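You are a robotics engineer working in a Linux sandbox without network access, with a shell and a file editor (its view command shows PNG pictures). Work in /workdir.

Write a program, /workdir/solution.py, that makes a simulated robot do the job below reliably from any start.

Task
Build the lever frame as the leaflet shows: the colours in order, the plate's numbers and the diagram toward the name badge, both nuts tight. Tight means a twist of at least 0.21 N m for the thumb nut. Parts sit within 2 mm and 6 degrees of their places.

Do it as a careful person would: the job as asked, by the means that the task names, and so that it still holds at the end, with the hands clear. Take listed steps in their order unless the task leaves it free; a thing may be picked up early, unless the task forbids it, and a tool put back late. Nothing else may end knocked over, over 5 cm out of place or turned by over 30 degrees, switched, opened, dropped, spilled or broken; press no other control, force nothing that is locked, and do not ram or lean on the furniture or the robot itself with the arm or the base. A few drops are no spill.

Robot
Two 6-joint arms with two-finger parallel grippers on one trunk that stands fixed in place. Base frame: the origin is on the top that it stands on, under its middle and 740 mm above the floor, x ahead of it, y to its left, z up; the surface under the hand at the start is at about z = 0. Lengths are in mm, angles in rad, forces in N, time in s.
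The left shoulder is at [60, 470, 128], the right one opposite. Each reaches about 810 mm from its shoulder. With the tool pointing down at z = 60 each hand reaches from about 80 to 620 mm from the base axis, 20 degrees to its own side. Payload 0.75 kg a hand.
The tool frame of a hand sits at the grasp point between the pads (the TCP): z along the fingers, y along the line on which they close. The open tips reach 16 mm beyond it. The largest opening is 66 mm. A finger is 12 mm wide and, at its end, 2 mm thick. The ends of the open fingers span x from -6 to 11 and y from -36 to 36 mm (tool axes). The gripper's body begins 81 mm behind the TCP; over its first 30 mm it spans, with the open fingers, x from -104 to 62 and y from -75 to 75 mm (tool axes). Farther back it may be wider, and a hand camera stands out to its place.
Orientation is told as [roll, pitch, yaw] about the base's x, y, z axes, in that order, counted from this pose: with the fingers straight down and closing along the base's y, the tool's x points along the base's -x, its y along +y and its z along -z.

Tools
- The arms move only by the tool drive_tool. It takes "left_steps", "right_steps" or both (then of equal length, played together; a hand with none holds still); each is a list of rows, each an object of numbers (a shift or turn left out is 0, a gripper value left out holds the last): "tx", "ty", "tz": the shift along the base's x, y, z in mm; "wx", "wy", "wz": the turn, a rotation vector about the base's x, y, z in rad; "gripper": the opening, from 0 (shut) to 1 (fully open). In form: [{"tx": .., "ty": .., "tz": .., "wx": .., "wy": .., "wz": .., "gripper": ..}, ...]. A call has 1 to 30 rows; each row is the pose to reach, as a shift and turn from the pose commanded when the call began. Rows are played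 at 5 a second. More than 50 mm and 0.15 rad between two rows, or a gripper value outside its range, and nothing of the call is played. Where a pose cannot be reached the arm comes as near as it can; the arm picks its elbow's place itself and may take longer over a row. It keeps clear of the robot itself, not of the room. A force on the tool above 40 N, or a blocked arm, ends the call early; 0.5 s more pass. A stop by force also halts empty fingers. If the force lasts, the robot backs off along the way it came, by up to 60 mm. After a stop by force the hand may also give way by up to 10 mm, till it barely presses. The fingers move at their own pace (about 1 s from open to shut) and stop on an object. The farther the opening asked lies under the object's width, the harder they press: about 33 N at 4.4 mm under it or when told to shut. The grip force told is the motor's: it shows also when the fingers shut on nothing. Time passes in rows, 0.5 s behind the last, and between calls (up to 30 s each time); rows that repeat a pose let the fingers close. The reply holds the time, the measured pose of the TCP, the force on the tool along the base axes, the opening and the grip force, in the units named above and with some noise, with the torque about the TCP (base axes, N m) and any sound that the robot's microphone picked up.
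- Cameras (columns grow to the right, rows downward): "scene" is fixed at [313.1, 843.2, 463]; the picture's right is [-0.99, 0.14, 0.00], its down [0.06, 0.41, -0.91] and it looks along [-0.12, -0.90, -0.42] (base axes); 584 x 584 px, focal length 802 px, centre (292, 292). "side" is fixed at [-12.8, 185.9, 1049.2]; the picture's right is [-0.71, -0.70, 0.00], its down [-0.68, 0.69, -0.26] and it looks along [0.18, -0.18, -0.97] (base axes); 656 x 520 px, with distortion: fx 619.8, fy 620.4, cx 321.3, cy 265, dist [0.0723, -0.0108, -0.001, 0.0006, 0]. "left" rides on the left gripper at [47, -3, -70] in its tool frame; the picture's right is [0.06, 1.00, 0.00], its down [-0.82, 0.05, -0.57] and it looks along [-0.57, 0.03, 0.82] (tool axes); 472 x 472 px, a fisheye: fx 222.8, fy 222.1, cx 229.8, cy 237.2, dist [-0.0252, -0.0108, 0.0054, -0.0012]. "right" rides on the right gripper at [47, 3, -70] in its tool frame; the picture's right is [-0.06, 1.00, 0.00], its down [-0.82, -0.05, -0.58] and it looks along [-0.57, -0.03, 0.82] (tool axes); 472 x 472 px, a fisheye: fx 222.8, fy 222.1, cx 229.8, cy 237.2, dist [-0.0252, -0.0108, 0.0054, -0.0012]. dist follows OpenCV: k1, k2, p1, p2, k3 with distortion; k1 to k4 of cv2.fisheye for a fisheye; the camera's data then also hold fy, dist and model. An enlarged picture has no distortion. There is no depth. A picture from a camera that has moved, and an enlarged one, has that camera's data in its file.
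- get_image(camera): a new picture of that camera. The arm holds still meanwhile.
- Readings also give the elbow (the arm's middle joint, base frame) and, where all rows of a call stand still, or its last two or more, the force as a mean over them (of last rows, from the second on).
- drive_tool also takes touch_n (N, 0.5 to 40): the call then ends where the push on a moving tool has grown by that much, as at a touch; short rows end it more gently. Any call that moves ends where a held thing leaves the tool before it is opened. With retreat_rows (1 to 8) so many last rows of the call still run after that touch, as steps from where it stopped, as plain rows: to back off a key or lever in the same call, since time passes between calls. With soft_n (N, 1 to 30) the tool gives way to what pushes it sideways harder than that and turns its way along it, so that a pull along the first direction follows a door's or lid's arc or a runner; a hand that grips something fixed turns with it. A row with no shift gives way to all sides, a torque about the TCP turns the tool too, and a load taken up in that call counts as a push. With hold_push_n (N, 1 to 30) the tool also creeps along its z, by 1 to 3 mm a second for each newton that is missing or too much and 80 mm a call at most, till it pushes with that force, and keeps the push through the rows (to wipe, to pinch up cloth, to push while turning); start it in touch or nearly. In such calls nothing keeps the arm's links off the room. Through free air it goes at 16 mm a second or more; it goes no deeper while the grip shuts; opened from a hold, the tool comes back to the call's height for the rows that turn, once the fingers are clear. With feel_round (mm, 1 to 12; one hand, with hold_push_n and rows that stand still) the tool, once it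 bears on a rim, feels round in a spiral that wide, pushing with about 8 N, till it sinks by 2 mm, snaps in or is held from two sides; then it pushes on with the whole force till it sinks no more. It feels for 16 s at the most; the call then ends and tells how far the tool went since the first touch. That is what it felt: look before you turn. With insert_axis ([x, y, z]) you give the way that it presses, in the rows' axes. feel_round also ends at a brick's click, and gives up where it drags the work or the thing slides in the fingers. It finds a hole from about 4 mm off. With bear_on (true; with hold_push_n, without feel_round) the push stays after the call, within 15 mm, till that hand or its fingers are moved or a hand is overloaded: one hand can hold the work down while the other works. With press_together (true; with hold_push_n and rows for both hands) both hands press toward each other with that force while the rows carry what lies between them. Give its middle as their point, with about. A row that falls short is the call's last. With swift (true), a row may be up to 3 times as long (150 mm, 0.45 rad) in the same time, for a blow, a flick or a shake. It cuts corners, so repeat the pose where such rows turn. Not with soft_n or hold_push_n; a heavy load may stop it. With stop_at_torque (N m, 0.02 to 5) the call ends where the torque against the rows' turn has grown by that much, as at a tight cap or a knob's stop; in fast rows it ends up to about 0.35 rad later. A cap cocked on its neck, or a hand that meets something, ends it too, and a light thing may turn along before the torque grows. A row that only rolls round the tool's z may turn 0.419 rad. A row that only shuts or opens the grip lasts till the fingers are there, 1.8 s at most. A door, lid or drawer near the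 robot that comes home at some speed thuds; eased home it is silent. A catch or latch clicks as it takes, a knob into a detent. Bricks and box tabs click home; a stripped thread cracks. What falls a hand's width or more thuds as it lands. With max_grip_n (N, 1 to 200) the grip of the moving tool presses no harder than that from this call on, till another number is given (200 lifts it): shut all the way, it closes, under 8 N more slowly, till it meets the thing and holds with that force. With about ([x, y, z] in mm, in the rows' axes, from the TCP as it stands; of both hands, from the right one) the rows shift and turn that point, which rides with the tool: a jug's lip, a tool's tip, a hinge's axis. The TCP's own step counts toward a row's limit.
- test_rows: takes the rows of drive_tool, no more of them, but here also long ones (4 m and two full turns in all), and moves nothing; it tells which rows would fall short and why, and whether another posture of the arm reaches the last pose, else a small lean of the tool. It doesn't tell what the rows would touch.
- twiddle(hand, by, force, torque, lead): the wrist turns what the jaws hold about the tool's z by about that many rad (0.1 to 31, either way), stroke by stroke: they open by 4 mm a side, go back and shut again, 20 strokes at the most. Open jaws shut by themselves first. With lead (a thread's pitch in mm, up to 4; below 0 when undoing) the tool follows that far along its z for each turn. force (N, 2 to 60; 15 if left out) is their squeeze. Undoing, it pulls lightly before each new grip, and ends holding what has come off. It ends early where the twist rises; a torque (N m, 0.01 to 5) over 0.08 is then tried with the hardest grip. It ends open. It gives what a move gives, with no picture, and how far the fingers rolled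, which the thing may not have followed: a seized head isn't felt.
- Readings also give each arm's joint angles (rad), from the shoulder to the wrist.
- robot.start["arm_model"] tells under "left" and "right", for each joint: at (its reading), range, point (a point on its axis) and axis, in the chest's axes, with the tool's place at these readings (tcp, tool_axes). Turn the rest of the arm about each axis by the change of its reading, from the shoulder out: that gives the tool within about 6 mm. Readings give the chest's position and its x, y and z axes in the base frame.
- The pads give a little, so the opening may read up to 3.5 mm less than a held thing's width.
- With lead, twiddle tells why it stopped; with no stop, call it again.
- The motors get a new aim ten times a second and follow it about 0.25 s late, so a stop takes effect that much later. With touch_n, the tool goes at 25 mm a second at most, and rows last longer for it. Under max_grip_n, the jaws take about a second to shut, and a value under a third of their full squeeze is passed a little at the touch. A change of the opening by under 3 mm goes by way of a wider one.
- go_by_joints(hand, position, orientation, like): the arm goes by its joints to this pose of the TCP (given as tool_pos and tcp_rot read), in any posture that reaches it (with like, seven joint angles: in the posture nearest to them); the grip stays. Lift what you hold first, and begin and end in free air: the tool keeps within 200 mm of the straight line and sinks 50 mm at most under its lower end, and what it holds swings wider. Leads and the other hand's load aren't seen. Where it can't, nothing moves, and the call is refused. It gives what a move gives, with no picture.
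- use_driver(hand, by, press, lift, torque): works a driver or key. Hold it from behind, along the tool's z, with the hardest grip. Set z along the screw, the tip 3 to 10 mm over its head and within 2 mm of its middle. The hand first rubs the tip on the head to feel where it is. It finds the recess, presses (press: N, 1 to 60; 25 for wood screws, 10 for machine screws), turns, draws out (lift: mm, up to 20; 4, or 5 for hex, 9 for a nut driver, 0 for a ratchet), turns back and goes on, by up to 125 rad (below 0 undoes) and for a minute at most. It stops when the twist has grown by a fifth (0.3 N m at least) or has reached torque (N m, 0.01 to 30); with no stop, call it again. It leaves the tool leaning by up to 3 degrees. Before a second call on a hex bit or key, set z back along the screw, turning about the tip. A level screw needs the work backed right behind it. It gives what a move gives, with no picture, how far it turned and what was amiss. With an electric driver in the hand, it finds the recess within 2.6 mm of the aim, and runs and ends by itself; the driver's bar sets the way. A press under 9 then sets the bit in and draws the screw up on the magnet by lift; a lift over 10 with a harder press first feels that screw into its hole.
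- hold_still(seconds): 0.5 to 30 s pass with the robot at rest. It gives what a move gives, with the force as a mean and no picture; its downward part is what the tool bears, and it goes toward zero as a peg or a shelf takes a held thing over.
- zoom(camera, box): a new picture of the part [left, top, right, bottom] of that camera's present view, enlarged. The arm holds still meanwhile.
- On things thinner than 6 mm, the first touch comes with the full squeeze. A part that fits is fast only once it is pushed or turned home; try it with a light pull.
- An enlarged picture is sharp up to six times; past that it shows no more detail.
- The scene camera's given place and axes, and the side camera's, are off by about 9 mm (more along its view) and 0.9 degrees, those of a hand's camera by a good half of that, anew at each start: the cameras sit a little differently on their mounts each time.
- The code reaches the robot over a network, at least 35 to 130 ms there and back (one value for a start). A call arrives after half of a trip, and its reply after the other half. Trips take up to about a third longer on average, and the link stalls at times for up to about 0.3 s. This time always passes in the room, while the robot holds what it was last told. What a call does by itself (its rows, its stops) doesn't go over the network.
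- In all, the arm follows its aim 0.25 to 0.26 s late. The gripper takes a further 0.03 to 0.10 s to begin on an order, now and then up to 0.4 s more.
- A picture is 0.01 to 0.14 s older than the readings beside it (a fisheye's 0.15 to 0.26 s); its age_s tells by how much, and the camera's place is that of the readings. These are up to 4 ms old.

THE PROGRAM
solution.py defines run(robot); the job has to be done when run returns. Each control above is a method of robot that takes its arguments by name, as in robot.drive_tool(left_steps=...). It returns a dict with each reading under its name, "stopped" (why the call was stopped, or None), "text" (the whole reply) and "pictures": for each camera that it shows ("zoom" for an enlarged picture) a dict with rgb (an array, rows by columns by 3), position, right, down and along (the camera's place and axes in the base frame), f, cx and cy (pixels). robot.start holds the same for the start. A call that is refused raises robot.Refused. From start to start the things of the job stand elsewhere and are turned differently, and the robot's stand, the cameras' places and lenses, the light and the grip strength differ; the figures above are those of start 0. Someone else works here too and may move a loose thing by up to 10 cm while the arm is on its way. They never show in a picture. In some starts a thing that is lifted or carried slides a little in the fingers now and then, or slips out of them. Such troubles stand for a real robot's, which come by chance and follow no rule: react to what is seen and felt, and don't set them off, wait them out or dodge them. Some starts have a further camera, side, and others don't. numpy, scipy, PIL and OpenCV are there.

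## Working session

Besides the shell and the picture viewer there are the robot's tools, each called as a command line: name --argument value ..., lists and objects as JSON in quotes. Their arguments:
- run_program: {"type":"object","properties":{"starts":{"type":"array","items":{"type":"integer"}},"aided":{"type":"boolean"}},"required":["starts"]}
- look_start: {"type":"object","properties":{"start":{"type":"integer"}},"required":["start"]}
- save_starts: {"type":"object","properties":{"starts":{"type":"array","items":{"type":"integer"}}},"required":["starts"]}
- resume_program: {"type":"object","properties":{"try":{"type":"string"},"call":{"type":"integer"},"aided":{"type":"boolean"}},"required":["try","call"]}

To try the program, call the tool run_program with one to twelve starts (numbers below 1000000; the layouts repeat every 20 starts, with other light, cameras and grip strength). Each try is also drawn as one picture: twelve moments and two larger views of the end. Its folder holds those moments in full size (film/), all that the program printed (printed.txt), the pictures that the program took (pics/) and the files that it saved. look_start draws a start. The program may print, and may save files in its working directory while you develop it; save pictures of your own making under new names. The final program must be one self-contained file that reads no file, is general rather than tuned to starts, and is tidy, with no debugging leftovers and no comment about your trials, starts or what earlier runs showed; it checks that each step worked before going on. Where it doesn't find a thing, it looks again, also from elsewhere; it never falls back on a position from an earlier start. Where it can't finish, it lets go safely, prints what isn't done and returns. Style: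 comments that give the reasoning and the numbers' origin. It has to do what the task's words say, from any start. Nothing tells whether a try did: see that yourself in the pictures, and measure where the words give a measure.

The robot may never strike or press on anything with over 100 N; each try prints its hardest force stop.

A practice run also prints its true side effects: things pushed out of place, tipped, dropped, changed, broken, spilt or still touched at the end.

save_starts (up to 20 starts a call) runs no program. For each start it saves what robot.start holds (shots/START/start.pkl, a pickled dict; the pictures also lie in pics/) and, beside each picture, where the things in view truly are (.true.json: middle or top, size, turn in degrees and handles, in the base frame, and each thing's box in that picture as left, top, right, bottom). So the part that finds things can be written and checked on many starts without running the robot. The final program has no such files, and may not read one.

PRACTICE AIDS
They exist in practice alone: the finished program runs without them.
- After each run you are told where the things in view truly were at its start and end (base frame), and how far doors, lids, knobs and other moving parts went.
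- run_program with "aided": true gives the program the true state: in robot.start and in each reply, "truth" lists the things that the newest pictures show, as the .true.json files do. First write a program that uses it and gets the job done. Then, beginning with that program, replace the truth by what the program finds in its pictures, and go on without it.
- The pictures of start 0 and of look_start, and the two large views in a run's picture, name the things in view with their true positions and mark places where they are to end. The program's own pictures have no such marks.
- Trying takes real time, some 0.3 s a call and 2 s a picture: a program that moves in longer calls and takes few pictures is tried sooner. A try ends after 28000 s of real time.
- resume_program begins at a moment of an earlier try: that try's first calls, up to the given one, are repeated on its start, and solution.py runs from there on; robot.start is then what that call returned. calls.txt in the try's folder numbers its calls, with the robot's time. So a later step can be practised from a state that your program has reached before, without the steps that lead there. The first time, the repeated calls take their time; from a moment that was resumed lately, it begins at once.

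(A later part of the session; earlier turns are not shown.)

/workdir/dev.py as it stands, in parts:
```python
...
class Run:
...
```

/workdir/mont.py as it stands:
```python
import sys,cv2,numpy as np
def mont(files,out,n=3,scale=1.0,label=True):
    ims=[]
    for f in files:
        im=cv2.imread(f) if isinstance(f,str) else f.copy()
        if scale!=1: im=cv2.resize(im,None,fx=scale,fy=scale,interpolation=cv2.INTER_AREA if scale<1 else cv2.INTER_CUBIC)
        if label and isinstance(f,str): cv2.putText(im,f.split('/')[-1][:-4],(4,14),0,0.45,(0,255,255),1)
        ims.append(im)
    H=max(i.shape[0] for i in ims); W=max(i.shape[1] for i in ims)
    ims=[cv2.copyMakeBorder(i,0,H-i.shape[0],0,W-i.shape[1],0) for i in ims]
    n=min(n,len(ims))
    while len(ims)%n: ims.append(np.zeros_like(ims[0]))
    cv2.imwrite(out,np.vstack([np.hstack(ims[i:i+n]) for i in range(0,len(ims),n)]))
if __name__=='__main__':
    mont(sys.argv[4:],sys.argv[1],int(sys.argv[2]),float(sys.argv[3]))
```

```bash
cd /workdir && python3 mont.py /tmp/m.png 2 1.0 start0/pics/000_side.png start0/pics/000_scene.png start0/pics/000_left.png start0/pics/000_right.png; cat runs/024_start14/printed.txt | grep -v '   s \|   t ' | cut -c1-150 | head -220
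```

```text
[26 46s] survey 2.0 [0.99, 0.93, 0.95, 0.95, 0.96, 0.93, 0.94, 0.92, 0.91, 0.91] [288.3 58.3 0. 0. 0. -82.4]
[27 46s] paint [[151, 107, 25], [137, 39, 26], [57, 62, 65], [50, 42, 33], [92, 58, 33], [184, 162, 136]] [0.88, 0.79, 0.8, 0.79, 0.76, 0.71]
[29 50s] diagram [([364.0, -292.0, 6.0, -90.0], 0.69)]
[29 50s] plate [([275.0, -291.0, 18.0, -90.0], 0.83)]
[29 50s] pillar [([195.0, -227.0, 6.0, -0.0], 0.78), ([196.0, -177.0, 6.0, -0.0], 0.76)]
[29 50s] nut [([198.0, -332.0, 5.0, 12.0], 0.79), ([198.0, -396.0, 6.0, -0.0], 0.78)]
[32 55s] STEP 0 set_lever
[35 60s] check yellow lever 0.89 [-0.7 1.1 -1.1 0.1 -0.1 -1.3]
[39 65s] gap 4.6 [-0.7 -0. -0.1 -0.2 0.2 -0. ]
[44 74s] sight yellow lever 0.9 [-0.2 0.1 0.6 1.1 0.1 0. ] 4.6
[45 74s]  base 0.85 [-0.7 -0.2 -0.1 0.1 0.1 -0.1]
[49 82s] sight yellow lever 0.96 [ 0.5 -0. 0.5 -0.1 -0.4 0. ] 4.6
[50 82s]  base 0.84 [-0.2 -0.2 0.6 -0.1 -0. 0. ]
[50 82s] SEAT yellow lever [ 0. -0.2 -0. 0.3 -0.6 -0. ]
[54 85s]  base 0.84 [ 0.2 -0.2 -0.3 0.1 0. 0. ]
[54 85s] CONFIRM yellow lever 0.91 [ 0.1 -0.2 -1.1 -0.1 -0.2 -0.1] -1.0
[54 85s] STEP 1 set_lever
[56 89s] check red lever 0.97 [-0.6 -1.3 0.3 -0.3 -0. -0. ]
[59 94s] gap 5.2 [ 0.2 -0.3 0.4 -0.6 0.6 0.5]
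[64 105s] sight red lever 0.98 [-0.9 1.2 -0.4 1.2 0.6 -0.4] 5.2
[65 105s]  base 0.81 [-0.1 0.8 0.1 -0. -0. -0. ]
[71 114s] sight red lever 0.98 [ 0.8 -0. 0.4 -0.2 -0.5 -0.1] 5.2
[72 114s]  base 0.81 [ 0.3 -0. -0.2 -0.1 -0. -0.1]
[72 114s] SEAT red lever [-0.2 -0.6 1.3 0. -0.9 0.1]
[76 117s]  base 0.81 [-0.3 0.1 0.1 0. 0. -0. ]
[76 117s] CONFIRM red lever 0.95 [-0.2 -0.2 -0. 1.3 0.1 0.2] 0.5
[76 117s] STEP 2 set_lever
[78 121s] check blue lever 0.95 [-0.9 0.3 1. -0.3 -0. 0.3]
[82 126s] gap 5.1 [-0.5 -0.3 -0.4 -0.2 -0.4 0. ]
[87 136s] sight blue lever 0.93 [-0.4 1.2 0.6 1.3 0.2 -0.1] 5.1
[88 136s]  base 0.75 [ 0.4 0.6 -0.2 0. 0.1 -0. ]
[96 147s] sight blue lever 0.87 [ 0.9 -0.4 -1.2 -1. -0.7 0. ] 5.1
[97 147s]  base 0.77 [-0.3 -0.7 0.1 -0. -0.1 0.1]
[97 147s] SEAT blue lever [-0.1 -0.5 -1.7 -0.9 -0.4 -0.1]
[101 150s]  base 0.79 [ 0.1 0. 0.6 0.1 0. -0. ]
[101 150s] CONFIRM blue lever 0.88 [-0.1 -0.1 -0.1 1.2 0.1 0.3] 0.3
[101 150s] STEP 3 set_lever
[103 154s] check black lever 0.72 [-1.3 -1.1 0.2 -0.3 0. -1.6]
[107 160s] gap 5.2 [ 0.1 -0.7 -0. -0. -0.1 0.7]
[112 170s] sight black lever 0.95 [-0.3 0.5 -0.4 1.2 0.2 -0.4] 5.2
[113 170s]  base 0.78 [ 0. 0.4 -0.9 0. -0.1 0.1]
[116 176s] sight black lever 0.94 [ 0.1 0.2 0. -0. -0.1 -0.2] 5.2
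[117 176s]  base 0.76 [ 0. -0.1 0.3 -0.1 0. 0.1]
[117 176s] SEAT black lever [ 0.2 0.2 -0. 0.2 -0.3 -0.1]
[121 180s]  base 0.79 [ 0.1 -0.1 0.4 0.1 0. 0. ]
[121 180s] CONFIRM black lever 0.95 [ 0.3 -0.1 -0.6 0.2 -0.1 -0.1] -0.6
[121 180s] STEP 4 set_lever
[123 184s] check brown lever 0.96 [-0.1 -0.7 1.5 -0.3 -0.1 -0.3]
[127 190s] gap 5.1 [-0.5 -1.5 -0.6 0.1 0.3 0.4]
[132 201s] sight brown lever 0.9 [-0.2 1.2 0.5 1.2 0.1 -0.3] 5.1
[133 201s]  base 0.72 [-0.2 0.5 -0.4 0. -0.1 0. ]
[136 208s] sight brown lever 0.93 [ 1.3 0.2 2.2 0.3 -0.8 0. ] 5.1
[137 208s]  base 0.77 [ 0.2 -0.2 0.2 -0.1 0.1 -0. ]
[137 208s] SEAT brown lever [ 0.2 -0.3 2. 0.5 -1.1 -0.1]
[141 211s]  base 0.77 [ 0.2 -0.1 0.2 0.1 -0. 0.1]
[141 211s] CONFIRM brown lever 0.9 [-0. 0.1 -0.1 1.3 0.2 -0.1] 0.4
[141 211s] STEP 5 set_lever
[143 215s] check white lever 0.9 [-0.6 1.2 -1.7 0.3 -0. -0.1]
[145 219s] gap 5.0 [-0.4 0.2 -1. -0.3 -0.1 -0. ]
[150 229s] sight white lever 0.9 [-0.3 -0.1 -0.1 0.5 0.1 0.1] 5.0
[151 229s]  base 0.71 [-0.1 0.3 -0.5 -0.1 -0. -0. ]
[157 238s] sight white lever 0.96 [ 0.1 -0.3 0.2 0.2 -0. -0.1] 5.0
[158 238s]  base 0.72 [-0.1 0. 0.2 -0. -0. 0. ]
[158 238s] SEAT white lever [ 0.3 -0.6 1.8 0.2 -0.3 -0. ]
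[162 242s]  base 0.78 [ 0.2 0. 0.7 0.1 -0. -0.1]
[162 242s] CONFIRM white lever 0.91 [ 0.1 -0.1 -1.2 -0.3 0.1 -0.2] -1.0
checkpoint step5 call 163 t 243.2
[163 243s] STEP 6 set_pillar
[166 250s] check pillar 0.74 [ 0.7 1.4 0.3 -0. -0. 0. ]
[170 255s] gap 17.0 [-0.3 0.5 0.4 -0. 0.1 0. ]
[174 261s] sight pillar 0.74 [-0.1 0.2 0.7 -0.3 0.4 -0. ] 17.0
[181 276s] check pillar 0.73 [-1.6 -2.5 -0.5 0. 0. 0. ]
[184 280s] gap 15.9 [ 0.1 -0.6 0.5 0.2 -0.2 -0.2]
[189 287s] sight pillar 0.77 [ 0.5 0.1 0.1 0.1 0.1 -0. ] 15.9
[190 287s]  base 0.82 [ 0.5 -1.3 -1.1 0.1 0.2 -0. ]
[195 293s] over [ -0.3 0. 74.4 0. 0.2 149.6]
[197 295s] sight pillar 0.7 [-0. -0.1 -0.1 -0.1 0. -0. ] 15.9
[197 295s] ON [ -0.2 -0.6 62.3 0.2 0.6 149.7]
[198 298s] DOWN [ -1.8 -0.2 19.3 0.1 0. 150. ]
[202 301s]  base 0.82 [ 0.5 -0.2 0.1 -0.3 -0.1 -0.1]
[202 301s] CONFIRM pillar 0.75 [ 0.2 0.7 -4.2 1.5 1.5 -0. ] -3.9
[202 301s] STEP 7 set_pillar
[205 308s] check pillar 0.75 [ 0.6 1.4 0.6 0. -0. -0. ]
[209 314s] gap 16.9 [-0. 0.1 0.3 0. 0.3 0.5]
[214 321s] sight pillar 0.73 [ 0. 0.2 0.7 -0.3 0.1 0. ] 16.9
[215 321s]  base 0.8 [-1.2 0.1 0.6 -0. -0.1 0. ]
[221 328s] over [ 0.1 -0.2 75.4 -0.1 -0.1 1.2]
[223 331s] sight pillar 0.78 [-0. 0. -0. 0. 0. 0.] 16.9
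[223 331s] ON [-0.2 0.2 64.2 0.2 -0.2 0.5]
[224 334s] DOWN [-0.8 1.1 18.2 0.1 -0.1 0.3]
[228 337s]  base 0.71 [-0.3 1. -0.5 0.2 0. -0.3]
[228 337s] CONFIRM pillar 0.78 [ 0.1 0.2 0.9 0.3 -0.8 -0. ] 1.0
checkpoint step7 call 229 t 338.5
[229 338s] STEP 8 set_plate
[231 342s] check plate 0.82 [-0.7 -0.4 0.2 -0. -0.1 0. ]
[239 351s] gap 49.3 [ 0.5 -0.5 -0.5 -0.5 0. -0.1]
[243 358s] sight plate 0.82 [ 0.5 -0.6 0. -0.1 -0.2 0.4] 49.3
[244 358s]  base 0.91 [-0.4 0.2 -0.3 -0.1 -0. -0. ]
[246 360s] sight plate 0.84 [ 0.1 -0.1 0. 0. 0. 0.1] 49.3
[247 360s]  base 0.81 [ 0.4 -0. 0.4 0. -0. 0.1]
[251 364s] over [ -0.2 2.1 144.2 0.3 -0. -0.1]
[253 366s] sight plate 0.81 [-0. 0.1 -0.1 -0.1 -0.2 -0. ] 49.3
[254 366s]  base 0.81 [-0.1 -0. -0.5 -0. 0. -0.1]
[254 366s] PLATE [ 1. 3.3 123.6 -0.4 -0.6 -0.1]
[256 370s] sight plate 0.84 [ 0. -0. 0.1 -0.1 -0. 0. ] 49.3
[257 370s]  base 0.93 [ 0.3 -0.1 0.3 0. -0. 0.1]
[257 370s] PLATE [ 2.2 0.6 75.5 -0.6 -0.4 -0.1]
[260 374s] over [-0. -0.4 74.8 0.1 -0.1 0.2]
[262 376s] sight plate 0.72 [ 0. -0.1 0.5 -0. 0.3 0. ] 49.3
[263 376s]  base 0.91 [ 0.1 -0.1 0.1 -0.1 0. 0.1]
[263 376s] PLATE [ 1. 0.3 63.9 0.1 0.6 -0. ]
[265 379s] sight plate 0.78 [-0.1 -0. -0.8 0. -0.6 -0.1] 49.3
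[266 379s]  base 0.87 [-0. 0.4 -0.4 0.2 0.1 -0. ]
[266 379s] PLATE [-0.1 0. 53.1 -0.1 -0.1 -0. ]
[270 383s]  base 0.87 [-0.6 -0.5 0.6 -0.2 -0. -0. ]
[270 383s] CONFIRM plate 0.72 [ 0. 0.3 0.2 -0.2 0.1 -0. ] 0.5
checkpoint step8 call 271 t 384.1
[271 384s] STEP 9 set_nut
[273 390s] check nut 0.83 [ 0.7 2.1 0.1 -0. -0.1 2.7]
[277 395s] gap 26.9 [-0.7 0.6 -0.5 0.1 0.3 0.3]
[281 400s] sight nut 0.7 [-1.8 0.5 0.2 -0.1 1.4 -8.6] 26.9
[289 416s] check nut 0.86 [-1. -3.1 -0.4 -0.1 -0.1 -0.2]
[292 420s] gap 28.1 [-0.4 -0.2 0.1 -0. -0.2 -0.5]
[297 428s] sight nut 0.71 [ 0.5 0.6 -1.2 -0.4 0.6 9.9] 26.9
[298 428s]  base 0.82 [ 1.6 -0.5 -0.8 0.2 0.2 0.1]
[305 436s] over [ -0.1 -0.2 76. -0.4 -0.5 128.7]
[307 439s] sight nut 0.77 [ 0.1 0.2 0.2 0.6 -0. -0.5] 26.9
[307 439s] ON [ 0.1 -0.4 64.9 0.1 0.8 128.9]
[310 440s]  base 0.84 [ 0.1 -0.4 0.6 -0.2 -0. 0.1]
[310 440s] CONFIRM nut 0.87 [-0.1 0. 0.6 0.7 -0.1 9. ] 0.7
[310 440s] STEP 10 tighten
[312 446s]  s 0.02 29.0 [ 0.4 -0.9 0.8 0.3 0.2 -0.6]
[314 452s]  s 0.05 27.1 [ 0.9 -1.1 0.5 0.4 0.2 -0.8]
[316 458s]  s 0.06 27.6 [ 0.8 -1.3 0.1 0.4 0.2 -0.6]
[318 463s]  s 0.04 27.3 [ 0.2 -0.9 -0.5 0.3 0.2 -0.7]
[320 469s]  s 0.01 27.3 [-0. -1.1 -0.6 0.3 0.2 -0.2]
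[322 475s]  s 0.03 27.4 [-1.2 -1.1 -0.9 0.2 0.1 -0.2]
[324 481s]  s -0.02 28.1 [-1.4 -1. -0.8 0.1 0.1 -0.1]
[326 486s]  s 0.06 29.1 [-2.1 -0.9 -0.5 -0. -0.1 -0.5]
[328 492s]  s 0.04 29.4 [ 0.3 -0.9 -0.2 0.3 0.1 -0.6]
[330 498s]  s 0.06 27.3 [ 0.3 -1.1 -0.2 0.3 0.2 -0.7]
[334 502s]  base 0.89 [ 0. -0.2 -0.2 0. 0. -0.3]
[334 502s] CONFIRM nut 0.83 [-0.1 -0.2 -1.2 0.8 0. -6.2] -1.0
[334 502s] nut z 63.8
[337 508s]  s 0.05 27.4 [-1.3 -1. -0.5 0.4 0.1 -0.5]
[339 514s]  s 0.08 27.2 [-1.2 -1.2 -0.5 0.4 0.1 -0.4]
[341 520s]  s 0.09 27.3 [-1.8 -1.1 -0.5 0.3 0. -0.6]
[343 525s]  s 0.08 27.2 [-1.5 -0.8 -0.4 0.3 -0.1 -0.6]
[345 531s]  s 0.08 27.4 [-1.1 -1.2 -0.3 0.3 0. -0.7]
[347 537s]  s 0.05 27.2 [-1.7 -1. -0. 0.3 -0.2 -0.5]
[349 543s]  s -0.02 28.1 [-1.3 -1. -0.1 0.2 0. -0.4]
[351 548s]  s 0.06 29.7 [-0.9 -1.1 0. 0.2 0. -0.6]
[353 554s]  s 0.04 28.3 [ 0.1 -0.9 0.1 0.4 0.1 -0.7]
[355 560s]  s 0.06 27.2 [ 0.5 -0.9 0.1 0.4 0. -0.7]
[359 564s]  base 0.86 [-0. -0.2 0.2 -0. 0.1 0.1]
[359 564s] CONFIRM nut 0.9 [ 0.1 -0.1 -2. 0.9 -0.2 6.9] -1.8
[359 564s] nut z 61.8
[362 570s]  s 0.05 27.0 [-0.5 -0.8 0.1 0.5 0.1 -0.6]
[364 577s]  s 0.04 27.1 [-0.7 -0.6 -0.2 0.3 0.1 -0.4]
[366 582s]  s 0.04 27.2 [-0.1 -0.6 -0.3 0.4 0.1 -0.4]
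[368 588s]  s 0.11 27.6 [-1.5 -0.8 -0.4 0.2 0.1 -0.4]
[370 594s]  s 0.04 27.5 [-1.3 -0.7 -0.5 0.2 -0. -0.4]
[372 600s]  s 0.02 27.3 [-1.4 -1. -0.7 0.3 0. 0. ]
[374 607s]  s 0.03 29.0 [-1.8 -0.7 -0.5 0.2 0. -0.1]
[376 612s]  s 0.0 29.4 [-1. -0.6 -0.4 0.3 -0. -0.6]
[378 618s]  s 0.07 27.3 [-0.5 -0.7 -0.1 0.2 0.1 -0.6]
[380 624s]  s 0.09 27.3 [-0.5 -0.5 -0. 0.3 0.1 -0.5]
[384 628s]  base 0.85 [-0.1 0.1 -0.1 -0. -0. 0.1]
[384 628s] CONFIRM nut 0.82 [ 0.2 -0. -1.7 0.4 0. -8.4] -1.6
[384 628s] nut z 60.1
[387 635s]  s -0.04 27.9 [-1.9 -0.8 -0.9 0.3 -0. 0. ]
[389 641s]  s 0.1 29.4 [-0.7 -0.6 -0.7 0.4 0.2 -0.8]
[391 646s]  s 0.06 28.7 [-1.4 -0.4 -0.5 0.4 -0.1 -0.7]
[393 652s]  s 0.07 27.3 [-0.6 -0.3 -0.5 0.4 0. -0.7]
[395 658s]  s 0.09 27.2 [-2.8 -0.5 -0.4 0.2 -0.3 -0.6]
[397 664s]  s 0.07 27.1 [-2.8 -0.2 -0.4 0.2 -0.3 -0.6]
[399 670s]  s 0.04 27.4 [-3.4 -0.4 -0. 0.1 -0.3 -0.3]
[401 676s]  s -0.03 27.4 [-2.9 -0.6 -0. 0.3 -0.2 0.1]
[403 683s]  s -0.02 29.0 [-1.2 -0.7 0.1 0.3 -0. -0.3]
[405 688s]  s 0.09 29.2 [-0.9 -0.5 0.3 0.3 0.1 -0.7]
[409 692s]  base 0.81 [ 0.3 0.7 -0.2 0. -0.1 -0.1]
[409 692s] CONFIRM nut 0.92 [-0. -0.1 -1.4 0.7 0. 8.3] -1.2
[409 692s] nut z 58.7
[412 699s]  s 0.06 27.2 [-1.6 -1.2 -1.4 0.4 -0.1 -0.6]
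[414 705s]  s 0.07 27.2 [-3.8 -1.2 -1.2 0.2 -0.4 -0.3]
[416 711s]  s 0.07 27.5 [-2.9 -1.3 -0.9 0.4 -0.2 -0.2]
[418 717s]  s 0.15 27.9 [-4.8 -0.8 -0.9 0.1 -0.6 -1.2]
[421 719s]  base 0.81 [-0.5 0.2 0.3 -0. 0. 0.3]
[421 719s] CONFIRM nut 0.83 [ 0.2 0.1 -1. 0.5 0.2 2.8] -0.9
[421 719s] nut z 57.7
[423 723s]  t 30 -0.09 27.7 [ 0.4 0.1 -0.6 0.2 0.1 0.1]
[424 724s]  t 27 -0.02 27.2 [-0. -0.1 -0.7 0.1 0. 0.1]
[425 724s]  t 24 0.2 26.9 [-0.1 0.1 -0.6 0.1 -0.1 -1.6]
[426 725s]  t 21 0.27 26.9 [-0.3 -0. -0.6 0.1 -0. -2.1]
[427 726s]  t 19 0.36 26.9 [-0.4 0. -0.6 0.2 -0.1 -2.7]
[428 727s]  t 16 0.36 26.9 [-0.5 0. -0.6 0.1 -0.1 -2.9]
[429 728s]  t 13 0.4 26.9 [-0.6 -0. -0.6 0.1 -0.1 -3.1]
[433 730s]  base 0.85 [ 0.3 -0.4 -0.1 0. 0. -0. ]
[433 730s] CONFIRM nut 0.71 [-0.2 0.3 0.1 -0. 0.8 -5.4] 0.3
[433 730s] STEP 11 set_nut
[436 738s] check nut 0.0 [0. 0. 0. 0. 0. 0.]
[436 738s] TROUBLE the nut is not where it was
[440 739s] TRUTH [('lever frame base', [286.0, 59.0, 36.0], -82.0, 0), ('thumb nut', [252.0, 177.0, 64.0], 47.0, 0), ('thumb nut', [220.0, -311.0, 13.
checkpoint trouble440 call 441 t 740.7
[443 743s] check nut 0.82 [ 0.1 0.2 0.1 -0. 0.1 -15.2]
[447 748s] gap 26.9 [ 0. 0.1 0.2 0.2 -0.5 -0.1]
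[452 756s] sight nut 0.81 [ 0.4 0. 0.6 -0.3 -0.3 8.8] 26.9
[453 756s]  base 0.82 [-0.8 0.3 0.2 -0. -0.3 -0. ]
[455 759s] over [ 0.1 0.4 74.4 0. 0. 99. ]
[457 761s] sight nut 0.84 [ 0.2 0.4 0.6 2.3 -1.2 -0.5] 26.9
[457 761s] ON [ 0.4 -2.9 72. 2. 0.8 98.4]
[460 764s] sight nut 0.8 [ 0.1 0. 0.1 -0. -0.4 -0.1] 26.9
[461 764s]  base 0.85 [-0.1 0. 0. 0. 0. 0.1]
[466 770s] over [-0.4 0.1 75.4 0.1 0.1 98.3]
[468 773s] sight nut 0.86 [ 0.2 0.8 0.7 6. -0.8 -0.6] 26.9
[468 773s] ON [ 2. -1.4 71.6 4.4 4.2 97.5]
[471 776s] sight nut 0.91 [ 0.1 0.1 0. 0.4 -0.4 -0.1] 26.9
[472 776s]  base 0.87 [ 0.1 0. -0. 0. 0. 0. ]
[474 779s] over [ 0.1 -0.3 74.4 0.4 -0. 97.3]
[476 781s] sight nut 0.95 [ 0. 0. 0. -0.1 0.1 0.1] 26.9
```

View /tmp/m.png

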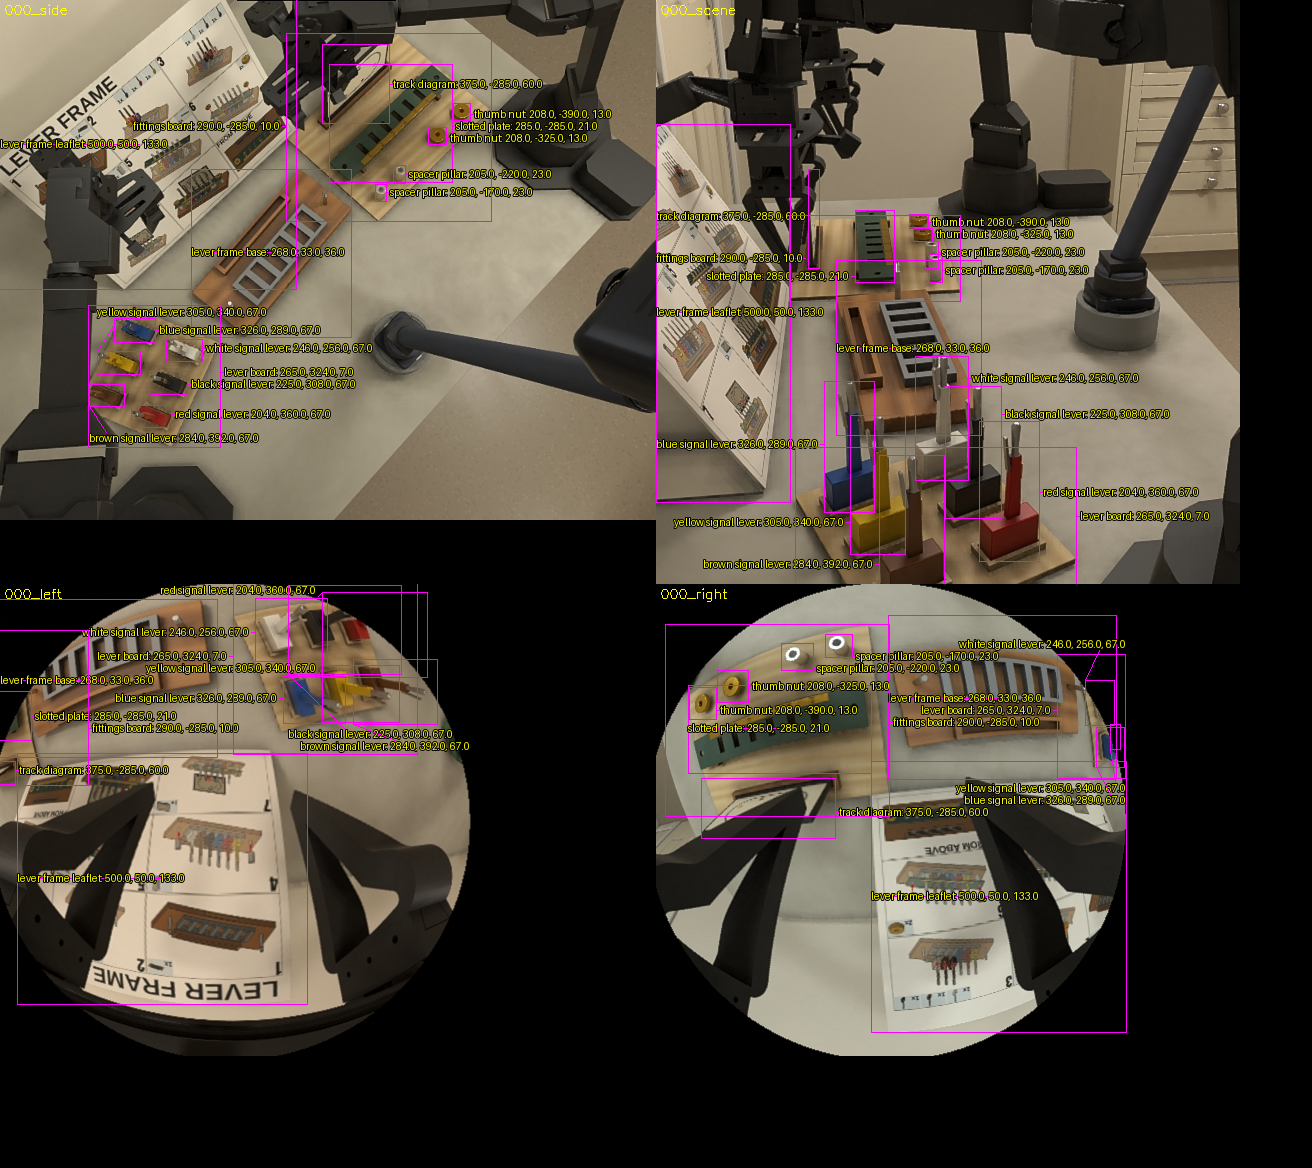

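```bash
cd /workdir && cat runs/024_start14/printed.txt | grep -v '   s \|  s \|  t ' | cut -c1-150 | tail -60; echo; cat runs/024_start18/printed.txt | grep -v '  s \|  t \| base ' | cut -c1-150 | tail -75
```

```text
[436 738s] TROUBLE the nut is not where it was
[440 739s] TRUTH [('lever frame base', [286.0, 59.0, 36.0], -82.0, 0), ('thumb nut', [252.0, 177.0, 64.0], 47.0, 0), ('thumb nut', [220.0, -311.0, 13.
checkpoint trouble440 call 441 t 740.7
[443 743s] check nut 0.82 [ 0.1 0.2 0.1 -0. 0.1 -15.2]
[447 748s] gap 26.9 [ 0. 0.1 0.2 0.2 -0.5 -0.1]
[452 756s] sight nut 0.81 [ 0.4 0. 0.6 -0.3 -0.3 8.8] 26.9
[453 756s]  base 0.82 [-0.8 0.3 0.2 -0. -0.3 -0. ]
[455 759s] over [ 0.1 0.4 74.4 0. 0. 99. ]
[457 761s] sight nut 0.84 [ 0.2 0.4 0.6 2.3 -1.2 -0.5] 26.9
[457 761s] ON [ 0.4 -2.9 72. 2. 0.8 98.4]
[460 764s] sight nut 0.8 [ 0.1 0. 0.1 -0. -0.4 -0.1] 26.9
[461 764s]  base 0.85 [-0.1 0. 0. 0. 0. 0.1]
[466 770s] over [-0.4 0.1 75.4 0.1 0.1 98.3]
[468 773s] sight nut 0.86 [ 0.2 0.8 0.7 6. -0.8 -0.6] 26.9
[468 773s] ON [ 2. -1.4 71.6 4.4 4.2 97.5]
[471 776s] sight nut 0.91 [ 0.1 0.1 0. 0.4 -0.4 -0.1] 26.9
[472 776s]  base 0.87 [ 0.1 0. -0. 0. 0. 0. ]
[474 779s] over [ 0.1 -0.3 74.4 0.4 -0. 97.3]
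[476 781s] sight nut 0.95 [ 0. 0. 0. -0.1 0.1 0.1] 26.9
[476 781s] ON [ 0.1 0.2 65.4 -0. -0.4 97.5]
[479 782s]  base 0.71 [-0.2 -0.1 0.3 -0. 0.2 -0.1]
[479 782s] CONFIRM nut 0.89 [ 0.1 -0. 0.6 0.2 -0.1 7.4] 0.6
[479 782s] STEP 12 tighten
[503 845s]  base 0.81 [ 0.3 0.7 -0.3 0. -0.1 -0.3]
[503 845s] CONFIRM nut 0.89 [ 0.2 -0. -1.1 0.2 -0.2 8.1] -1.0
[503 845s] nut z 63.9
[528 908s]  base 0.83 [-0.2 -0.1 -0.1 0.1 -0.1 -0.1]
[528 908s] CONFIRM nut 0.87 [ 0. -0.1 -1.5 0.4 -0.4 7.6] -1.4
[528 908s] nut z 62.4
[553 972s]  base 0.77 [ 0. 0.2 0.1 0. -0. -0.2]
[553 972s] CONFIRM nut 0.84 [-0.1 -0.1 -1.6 0.5 0.2 -6.6] -1.5
[553 972s] nut z 60.8
[577 1035s]  base 0.79 [ 0.1 -0.2 -0.1 -0. 0. 0. ]
[577 1035s] CONFIRM nut 0.89 [-0.2 -0.1 -1.6 0.6 0.1 -7. ] -1.5
[577 1035s] nut z 59.1
[592 1072s]  base 0.7 [-0.1 -0.2 -0.6 -0. 0.2 0.3]
[592 1072s] CONFIRM nut 0.9 [-0.1 0.6 -0.1 0.5 0.2 -7.5] 0.1
[592 1072s] nut z 59.1
[609 1089s]  base 0.9 [ 0.2 0.3 0.3 -0.1 -0. 0.1]
[609 1089s] CONFIRM nut 0.87 [ 0.4 0.8 1.6 0.7 0.5 -11.9] 1.8
checkpoint step12 call 610 t 1090.4
[610 1090s] STEP 13 set_diagram
[612 1094s] check diagram 0.78 [ 0.6 1.1 0.4 0.2 -0.1 0.3]
[616 1100s] gap 4.1 [ 0.2 -0.9 -0.3 0. 0.4 0.5]
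[621 1106s] sight diagram 0.72 [ 0.7 -0.7 0.8 -0.4 -0.4 -0.3] 4.1
[622 1106s]  base 0.53 [ 0.1 -0.3 -0.7 -0. -0. 0. ]
[625 1114s] sight diagram 0.68 [-0.4 0.6 -1.2 0.7 0.5 0.7] 4.1
[626 1114s]  base 0.38 [-0. 0.3 0.6 0. -0.1 -0.1]
[626 1114s] TROUBLE the base is not where it was
[630 1116s] TRUTH [('lever frame base', [286.0, 58.0, 36.0], -82.0, 0), ('track diagram', [330.0, 71.0, 121.0], -82.0, 4)] thought [334. 69. 65. 2. 1.
checkpoint trouble630 call 631 t 1117.2
[634 1120s] sight diagram 0.74 [-3.2 -0.8 1.4 -0.6 1.6 -0.5] 4.1
[635 1120s]  base 0.55 [-0.1 0.3 0.1 0. 0. 0. ]
[638 1127s] sight diagram 0.88 [-0.3 -0.5 0.4 -0.4 0.1 -0.1] 4.1
[639 1127s]  base 0.5 [-0.3 -0.2 0.6 -0. -0. -0.1]
[639 1127s] SEAT diagram [ 0.7 0.3 1.3 -0.4 0.5 0. ]
[643 1130s]  base 0.48 [ 0.3 0.2 0.7 -0. -0. -0.2]
[643 1130s] CONFIRM diagram 0.72 [ 0.4 0.1 -0.1 -0.1 0.2 0.2] 0.2
[644 1135s] DONE
calls 644 time 1135.2 real 2592

[356 547s] CONFIRM nut 0.87 [-0.1 -0. -1.2 0.1 -0.1 -0.9] -1.2
[356 547s] nut z 63.8
[382 612s] CONFIRM nut 0.72 [ -0. -0.1 -3. -1.4 1.1 -15.3] -2.5
[382 612s] nut z 60.8
[409 680s] CONFIRM nut 0.74 [ -0. -0.1 -1.8 -1.1 1.1 -12.3] -1.5
[409 680s] nut z 59.0
[433 745s] CONFIRM nut 0.77 [-0. -0.1 -1.4 -1. 1.3 7. ] -1.0
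[433 745s] nut z 57.6
[457 810s] CONFIRM nut 0.82 [-0.1 0. 0.6 0.1 0.2 4.6] 0.7
[457 810s] nut z 58.2
[464 820s] CONFIRM nut 0.8 [-0.1 0.1 0. 0. 0.1 4.3] 0.0
[464 820s] nut z 58.2
[474 831s] CONFIRM nut 0.73 [-0.1 0.1 -0.5 -0.5 1.4 1.4] -0.1
[474 831s] STEP 11 set_nut
[477 839s] check nut 0.84 [-0.6 1.5 -0. -0. -0. -5.8]
[487 850s] gap 27.9 [-0.5 0.9 -1.9 1. 0.9 -0.5]
[492 858s] sight nut 0.88 [-0. 0.4 -0.1 0.3 0.4 2. ] 27.6
[502 869s] over [ 0.2 1. 73.9 -0.4 -0. 31.5]
[504 871s] sight nut 0.91 [-0.6 0.3 0.2 0.1 0.9 4.8] 27.0
[504 871s] ON [ 1.3 -2. 71.7 -0.8 0.1 36.1]
[507 874s] sight nut 0.9 [ 0.1 -0. 0. 0.1 -0.6 0.1] 27.0
[515 883s] over [-0.2 0.3 74.8 -0.5 -0.1 36.4]
[517 885s] sight nut 0.84 [-0. 0. -0. 0.6 0.9 -0.2] 27.0
[517 885s] ON [-0.1 0.2 64.8 0.1 0.7 36.2]
[520 886s] CONFIRM nut 0.86 [-0. 0. -0.1 0.6 0.8 6.8] 0.1
[520 886s] STEP 12 tighten
[548 957s] CONFIRM nut 0.86 [0.4 2.1 1. 0.9 0.7 8.9] 1.3
[548 957s] nut z 66.0
[556 971s] CONFIRM nut 0.85 [ 0.2 -0. -2.7 0.5 -0. -5.5] -2.6
[556 971s] nut z 63.2
[584 998s] CONFIRM nut 0.88 [ 0.1 0.1 -0.2 0.2 -0. -6.1] -0.1
[584 998s] nut z 63.1
[608 1063s] CONFIRM nut 0.86 [ 0.2 -0.2 -1.4 0.7 0.6 8.6] -1.2
[608 1063s] nut z 61.6
[633 1130s] CONFIRM nut 0.88 [ 0.2 -0.1 -1.9 0.6 0.6 8.7] -1.7
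[633 1130s] nut z 59.7
[657 1196s] CONFIRM nut 0.89 [ 0.1 -0.1 -1.3 0.8 0.5 8.6] -1.0
[657 1196s] nut z 58.5
[668 1222s] CONFIRM nut 0.89 [ 0.1 -0.1 -0.8 0.4 -0.1 -7.7] -0.6
[668 1222s] nut z 57.7
[678 1232s] CONFIRM nut 0.88 [ 0.3 0.1 0. 0.5 0.4 -14.9] 0.2
checkpoint step12 call 679 t 1233.5
[679 1234s] STEP 13 set_diagram
[681 1238s] check diagram 0.83 [ 0.4 -0.2 0.5 -0.4 -0.1 -0. ]
[689 1247s] gap 3.9 [-0.5 -1.4 0.8 0.6 -0.1 0.2]
[694 1254s] sight diagram 0.68 [ 1.2 -0.4 2.1 0.2 -0.2 -0.7] 3.9
[705 1269s] sight diagram 0.85 [-3.9 -1.9 0.4 -1.3 2.9 0.2] 4.0
[706 1269s] SEAT diagram [-4.9 0.4 15.5 -1.7 4.2 -0.4]
[709 1272s] sight diagram 0.79 [ 2. 1.2 3.1 0.4 -1.3 -0. ] 3.9
[716 1283s] sight diagram 0.86 [-1.4 -0.7 -1.7 -0.2 1.3 0. ] 4.0
[717 1283s] SEAT diagram [-4.7 0.2 15.8 -0.6 2.9 -0.4]
[720 1286s] sight diagram 0.83 [ 4.4 1.1 0.8 0.3 -1.8 -0.1] 3.9
[732 1302s] sight diagram 0.87 [-1.9 -1.2 -2.6 -0.2 0.4 0.2] 4.0
[733 1302s] SEAT diagram [-6.3 0.3 13.8 -0.6 2.3 -0.4]
[736 1305s] sight diagram 0.87 [ 2.3 1.7 0.6 0.6 -0.8 -0. ] 3.9
[748 1321s] sight diagram 0.88 [-1.2 -0.3 -0.9 -0.1 0.2 0. ] 3.9
[749 1321s] SEAT diagram [-5. 0.1 13. -0.5 1.7 -0.1]
[750 1323s] TROUBLE the diagram does not go in
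[754 1325s] TRUTH [('lever frame base', [285.0, 51.0, 36.0], -100.0, 0), ('track diagram', [320.0, 58.0, 127.0], -97.0, 4)] thought [321. 47. 78. -1. 
checkpoint trouble754 call 755 t 1326.3
[758 1329s] sight diagram 0.85 [-2.2 0.4 -0.2 0.2 0.8 0. ] 3.9
[763 1337s] sight diagram 0.92 [-3.2 -1. -1.1 -0.3 1.6 -0. ] 3.9
[764 1337s] SEAT diagram [-5.5 0.1 11.5 -0.5 2.9 -0.3]
[767 1341s] sight diagram 0.88 [-4.3 1.4 -2.2 0.6 1.7 -0.2] 3.9
[774 1351s] sight diagram 0.9 [-4.8 -1. -0.8 -0.5 2.7 -0.1] 3.9
[775 1351s] SEAT diagram [-4.4 -0.6 6.8 -1. 3.3 0. ]
[778 1355s] sight diagram 0.89 [-2.5 -0.2 -0.1 -0. 1.3 0.1] 3.9
[784 1364s] sight diagram 0.87 [ 2.3 -0.2 0.1 -0.2 -1.2 -0.2] 3.9
[785 1364s] SEAT diagram [-3.2 -0.2 9.7 -0.6 0.2 -0.1]
[788 1368s] sight diagram 0.88 [-0.6 0.6 -0.8 0.5 0.1 0.3] 3.9
[792 1375s] sight diagram 0.83 [ 2.5 -0.5 -0.6 -0.3 -0.7 -0.2] 3.9
[793 1375s] SEAT diagram [ 0.8 -0.5 4.9 -0.6 -0.1 -0. ]
[797 1379s] CONFIRM diagram 0.81 [ 0.3 -0.8 3.1 -0.5 -0.3 0.3] 3.6
[798 1384s] DONE
calls 798 time 1383.5 real 3393
```

```bash
cd /workdir && grep -l "left the tool" runs/*/printed.txt runs/*/calls.txt 2>/dev/null; grep -h "TROUBLE\|TRUTH\|LOST" runs/024_start18/printed.txt runs/024_start19/printed.txt runs/024_start2/printed.txt | cut -c1-330; python3 - <<'E'
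from dev import *
r=Run('024_start14')
last=None
for n,tr in r.truth:
    p=[t['centre'] for t in tr if 'nut' in t['name'] and t['centre'][1]<-200]
    if p and p!=last: print(n,p); last=p
print([n for n,tr in r.truth if any('nut' in t['name'] and t['centre'][1]<-200 for t in tr)])
r=Run('024_start18')
for n,name,k,out in r.replies:
    if out.get('stopped'): print(n,name,k,out['stopped'],out['text'][:600])
E
```

```text
runs/024_start18/printed.txt
[290 417s] TROUBLE the right arm: stopped in row 1 (right hand): the held thing left the tool; the commanded pose is now the measured one
[290 417s] LOST nut
[294 418s] TRUTH [('lever frame base', [290.0, 57.0, 36.0], -98.0, 0), ('thumb nut', [206.0, -323.0, 13.0], 77.0, 0), ('thumb nut', [204.0, -391.0, 13.0], 89.0, 0)] thought [ 204. -326. 39. 0. 0. 14.]
[750 1323s] TROUBLE the diagram does not go in
[754 1325s] TRUTH [('lever frame base', [285.0, 51.0, 36.0], -100.0, 0), ('track diagram', [320.0, 58.0, 127.0], -97.0, 4)] thought [321. 47. 78. -1. 1. -97.]
[65 104s] TROUBLE the red lever is no longer seen in the fingers
[69 106s] TRUTH [('lever frame base', [294.0, 43.0, 36.0], -98.0, 0), ('red signal lever', [285.0, 88.0, 127.0], -92.0, 7)] thought [285. 91. 86. -2. -7. -97.]
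[73 110s] TROUBLE the red lever is no longer seen in the fingers
[77 112s] TRUTH [('lever frame base', [294.0, 43.0, 36.0], -98.0, 0), ('red signal lever', [282.0, 90.0, 125.0], -90.0, 5)] thought [284. 93. 84. -2. -6. -97.]
[81 116s] TROUBLE the red lever is no longer seen in the fingers
[85 118s] TRUTH [('lever frame base', [294.0, 43.0, 36.0], -98.0, 0), ('red signal lever', [280.0, 92.0, 124.0], -90.0, 5)] thought [283. 95. 83. -2. -6. -97.]
[277 400s] TROUBLE the plate does not sit in its place
[281 402s] TRUTH [('lever frame base', [269.0, 44.0, 36.0], -75.0, 0), ('slotted plate', [252.0, 40.0, 60.0], -75.0, 0)] thought [254. 43. 58. -0. 0. -76.]
[288 412s] TROUBLE the right hand finds no free way to [269. -12. 177.]
[292 414s] TRUTH [('lever frame base', [269.0, 44.0, 36.0], -75.0, 0), ('slotted plate', [253.0, 41.0, 132.0], -76.0, 1)] thought [254. 44. 129. -0. -0. -76.]
[293 415s] TROUBLE the right hand finds no free way to [269. -12. 177.]
[297 417s] TRUTH [('lever frame base', [269.0, 44.0, 36.0], -75.0, 0), ('slotted plate', [254.0, 43.0, 171.0], -76.0, 1)] thought [256. 46. 168. -0. -0. -76.]
0 [[198.0, -331.0, 13.0], [198.0, -396.0, 13.0]]
277 [[197.0, -329.0, 13.0], [198.0, -396.0, 13.0]]
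278 [[196.0, -329.0, 29.0], [198.0, -396.0, 13.0]]
279 [[198.0, -328.0, 45.0], [198.0, -396.0, 13.0]]
280 [[198.0, -396.0, 13.0]]
435 [[220.0, -311.0, 13.0]]
447 [[220.0, -310.0, 13.0]]
448 [[220.0, -310.0, 28.0]]
449 [[221.0, -310.0, 46.0]]
[0, 1, 2, 3, 4, 5, 6, 7, 8, 9, 10, 11, 12, 13, 14, 15, 16, 17, 18, 19, 20, 21, 22, 23, 24, 25, 26, 27, 28, 29, 30, 31, 32, 33, 34, 35, 36, 37, 38, 39, 40, 41, 42, 43, 44, 45, 46, 47, 48, 49, 50, 51, 52, 53, 54, 55, 56, 57, 58, 59, 60, 61, 62, 63, 64, 65, 66, 67, 68, 69, 70, 71, 72, 73, 74, 75, 76, 77, 78, 79, 80, 81, 82, 83, 84, 85, 86, 87, 88, 89, 90, 91, 92, 93, 94, 95, 96, 97, 98, 99, 100, 101, 102, 103, 104, 105, 106, 107, 108, 109, 110, 111, 112, 113, 114, 115, 116, 117, 118, 119, 120, 121, 122, 123, 124, 125, 126, 127, 128, 129, 130, 131, 132, 133, 134, 135, 136, 137, 138, 139, 140, 141, 142, 143, 144, 145, 146, 147, 148, 149, 150, 151, 152, 153, 154, 155, 156, 157, 158, 159, 160, 161, 162, 163, 164, 165, 166, 167, 168, 169, 170, 171, 172, 173, 174, 175, 176, 177, 178, 179, 180, 181, 182, 183, 184, 185, 186, 187, 188, 189, 190, 191, 192, 193, 194, 195, 196, 197, 198, 199, 200, 201, 202, 203, 204, 205, 206, 207, 208, 209, 210, 211, 212, 213, 214, 215, 216, 217, 218, 219, 220, 221, 222, 223, 224, 225, 226, 227, 228, 229, 230, 231, 232, 233, 234, 235, 236, 237, 238, 239, 240, 241, 242, 243, 244, 245, 246, 247, 248, 249, 250, 251, 252, 253, 254, 255, 256, 257, 258, 259, 260, 261, 262, 263, 264, 265, 266, 267, 268, 269, 270, 271, 272, 273, 274, 275, 276, 277, 278, 279, 280, 281, 282, 283, 284, 285, 286, 287, 288, 289, 290, 291, 292, 293, 294, 295, 296, 297, 298, 299, 300, 301, 302, 303, 304, 305, 306, 307, 308, 309, 310, 311, 312, 313, 314, 315, 316, 317, 318, 319, 320, 321, 322, 323, 324, 325, 326, 327, 328, 329, 330, 331, 332, 333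, 334, 335, 336, 337, 338, 339, 340, 341, 342, 343, 344, 345, 346, 347, 348, 349, 350, 351, 352, 353, 354, 355, 356, 357, 358, 359, 360, 361, 362, 363, 364, 365, 366, 367, 368, 369, 370, 371, 372, 373, 374, 375, 376, 377, 378, 379, 380, 381, 382, 383, 384, 385, 386, 387, 388, 389, 390, 391, 392, 393, 394, 395, 396, 397, 398, 399, 400, 401, 402, 403, 404, 405, 406, 407, 408, 409, 410, 411, 412, 413, 414, 415, 416, 417, 418, 419, 420, 421, 422, 423, 424, 425, 426, 427, 428, 429, 430, 431, 432, 433, 434, 435, 436, 437, 438, 439, 440, 441, 442, 443, 444, 445, 446, 447, 448, 449]
290 drive_tool {} stopped in row 1 (right hand): the held thing left the tool; the commanded pose is now the measured one time: 416.9
left_tool_pos: [297.2, 318.3, 228.1]
left_tcp_rot: [0.068, -0.039, 0.005]
left_ft_force: [-0.5, 1.1, 0.0]
left_ft_torque: [-0.02, 0.02, 0.0]
left_finger_gap: 28.8
left_grasp_force: 0.0
left_joint angles: [0.625, -0.251, 0.0, 1.843, -0.077, 1.559, 0.632]
left_elbow: [46.0, 481.7, 435.4]
right_tool_pos: [209.7, -320.4, 58.5]
right_tcp_rot: [0.007, -0.017, 0.22]
right_ft_force: [0.8, 0.7, 0.2]
right_ft_torque: [-0.03, 0.09, 0.02]
right_finger_gap: 0.0
right_grasp_force: 22.3
right_joint angles: [0.787, -0.318, 0.0, 2.505, -0.003, 0.935, 0.569]
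right_elbow: [35.6, -496.6, 429.7]
right 
```

```bash
cd /workdir && grep -n "" runs/024_start18/printed.txt | sed -n '/STEP 9/,/STEP 10/p' | cut -c1-200; sed -n '270,300p' runs/024_start18/calls.txt | cut -c1-200; ls runs/022_start17; cat runs/022_start17/printed.txt | tail -12 | cut -c1-250
```

```text
118:[276 398s] STEP 9 set_nut
119:[278 403s] check nut 0.83 [-0.3 1.6 -0.1 0. 0. 13.1]
120:[287 413s] gap 28.1 [-0.2 0. -1.1 0.1 0.2 -0. ]
121:[290 417s] TROUBLE the right arm: stopped in row 1 (right hand): the held thing left the tool; the commanded pose is now the measured one
122:[290 417s] LOST nut
123:[294 418s] TRUTH [('lever frame base', [290.0, 57.0, 36.0], -98.0, 0), ('thumb nut', [206.0, -323.0, 13.0], 77.0, 0), ('thumb nut', [204.0, -391.0, 13.0], 89.0, 0)] thought [ 204. -326. 39. 0. 0. 
124:checkpoint trouble294 call 295 t 420.0
125:[297 423s] check nut 0.84 [-2. 1.7 -0. 0. 0. 14.3]
126:[299 426s] gap 27.8 [ 1.2 0.2 -0.6 0.1 -0. -0.3]
127:[303 434s] sight nut 0.79 [ 0.3 -0.3 -0.2 1.4 -0.1 -1.4] 27.7
128:[312 455s] check nut 0.87 [-0.2 1. 0. -0.2 0. -7.1]
129:[315 459s] gap 27.5 [-0.3 -1. -0.6 0.4 0.2 -0.3]
130:[321 473s] sight nut 0.68 [ 0.5 -0.1 -0.6 -0. -0.2 -5.8] 27.0
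131:[322 473s]  base 0.86 [ 0.6 -0.1 -0. 0.2 0.2 0.1]
132:[326 478s] over [ 0. 0. 75.5 -0.1 -0.2 83.4]
133:[328 480s] sight nut 0.68 [-0.3 0.1 -0.2 0.7 0.9 -0.2] 27.0
134:[328 480s] ON [ 0. -0.3 65.2 -0.3 1.2 83.4]
135:[331 482s]  base 0.85 [ 0.2 0.1 0.1 -0. -0.1 0.2]
136:[331 482s] CONFIRM nut 0.83 [-0.1 0. 0.5 0.2 -0.2 -6.6] 0.6
137:[331 482s] STEP 10 tighten
270 392.2 s zoom
271 392.4 s get_image
272 393.7 s drive_tool
273 396.2 s drive_tool
274 396.3 s zoom
275 396.4 s get_image
276 397.7 s hold_still
277 402.7 s drive_tool
278 402.8 s zoom
279 404.5 s drive_tool
280 405.6 s drive_tool
281 406.6 s drive_tool
282 407.6 s drive_tool
283 408.7 s drive_tool
284 409.7 s drive_tool
285 410.7 s drive_tool
286 411.8 s drive_tool
287 413.2 s drive_tool
288 414.5 s drive_tool
289 415.5 s drive_tool
290 416.9 s drive_tool
291 418.5 s drive_tool
292 418.6 s get_image
293 418.8 s get_image
294 418.9 s get_image
295 420.0 s hold_still
296 423.1 s drive_tool
297 423.2 s zoom
298 424.9 s drive_tool
299 426.4 s drive_tool
300 427.6 s drive_tool
calls.txt
ck_fail.pkl
film
film.png
log.pkl
printed.txt
solution.py
Traceback (most recent call last):
  File "solution.py", line 1287, in experiment
    arm.grip(40); say(hand(), arm.reply['right_ft_force'])
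    ~~~~~~~~^^^^
  File "solution.py", line 767, in grip
    self.play([self.aim] * 2, opening, **options)
    ~~~~~~~~~^^^^^^^^^^^^^^^^^^^^^^^^^^^^^^^^^^^^
  File "solution.py", line 709, in play
    raise Trouble(f"the {self.side} arm stopped: {self.reply['stopped'] or 'it fell short'}")
<run_path>.Trouble: the right arm stopped: it fell short
calls 370 time 629.0 real 2
```

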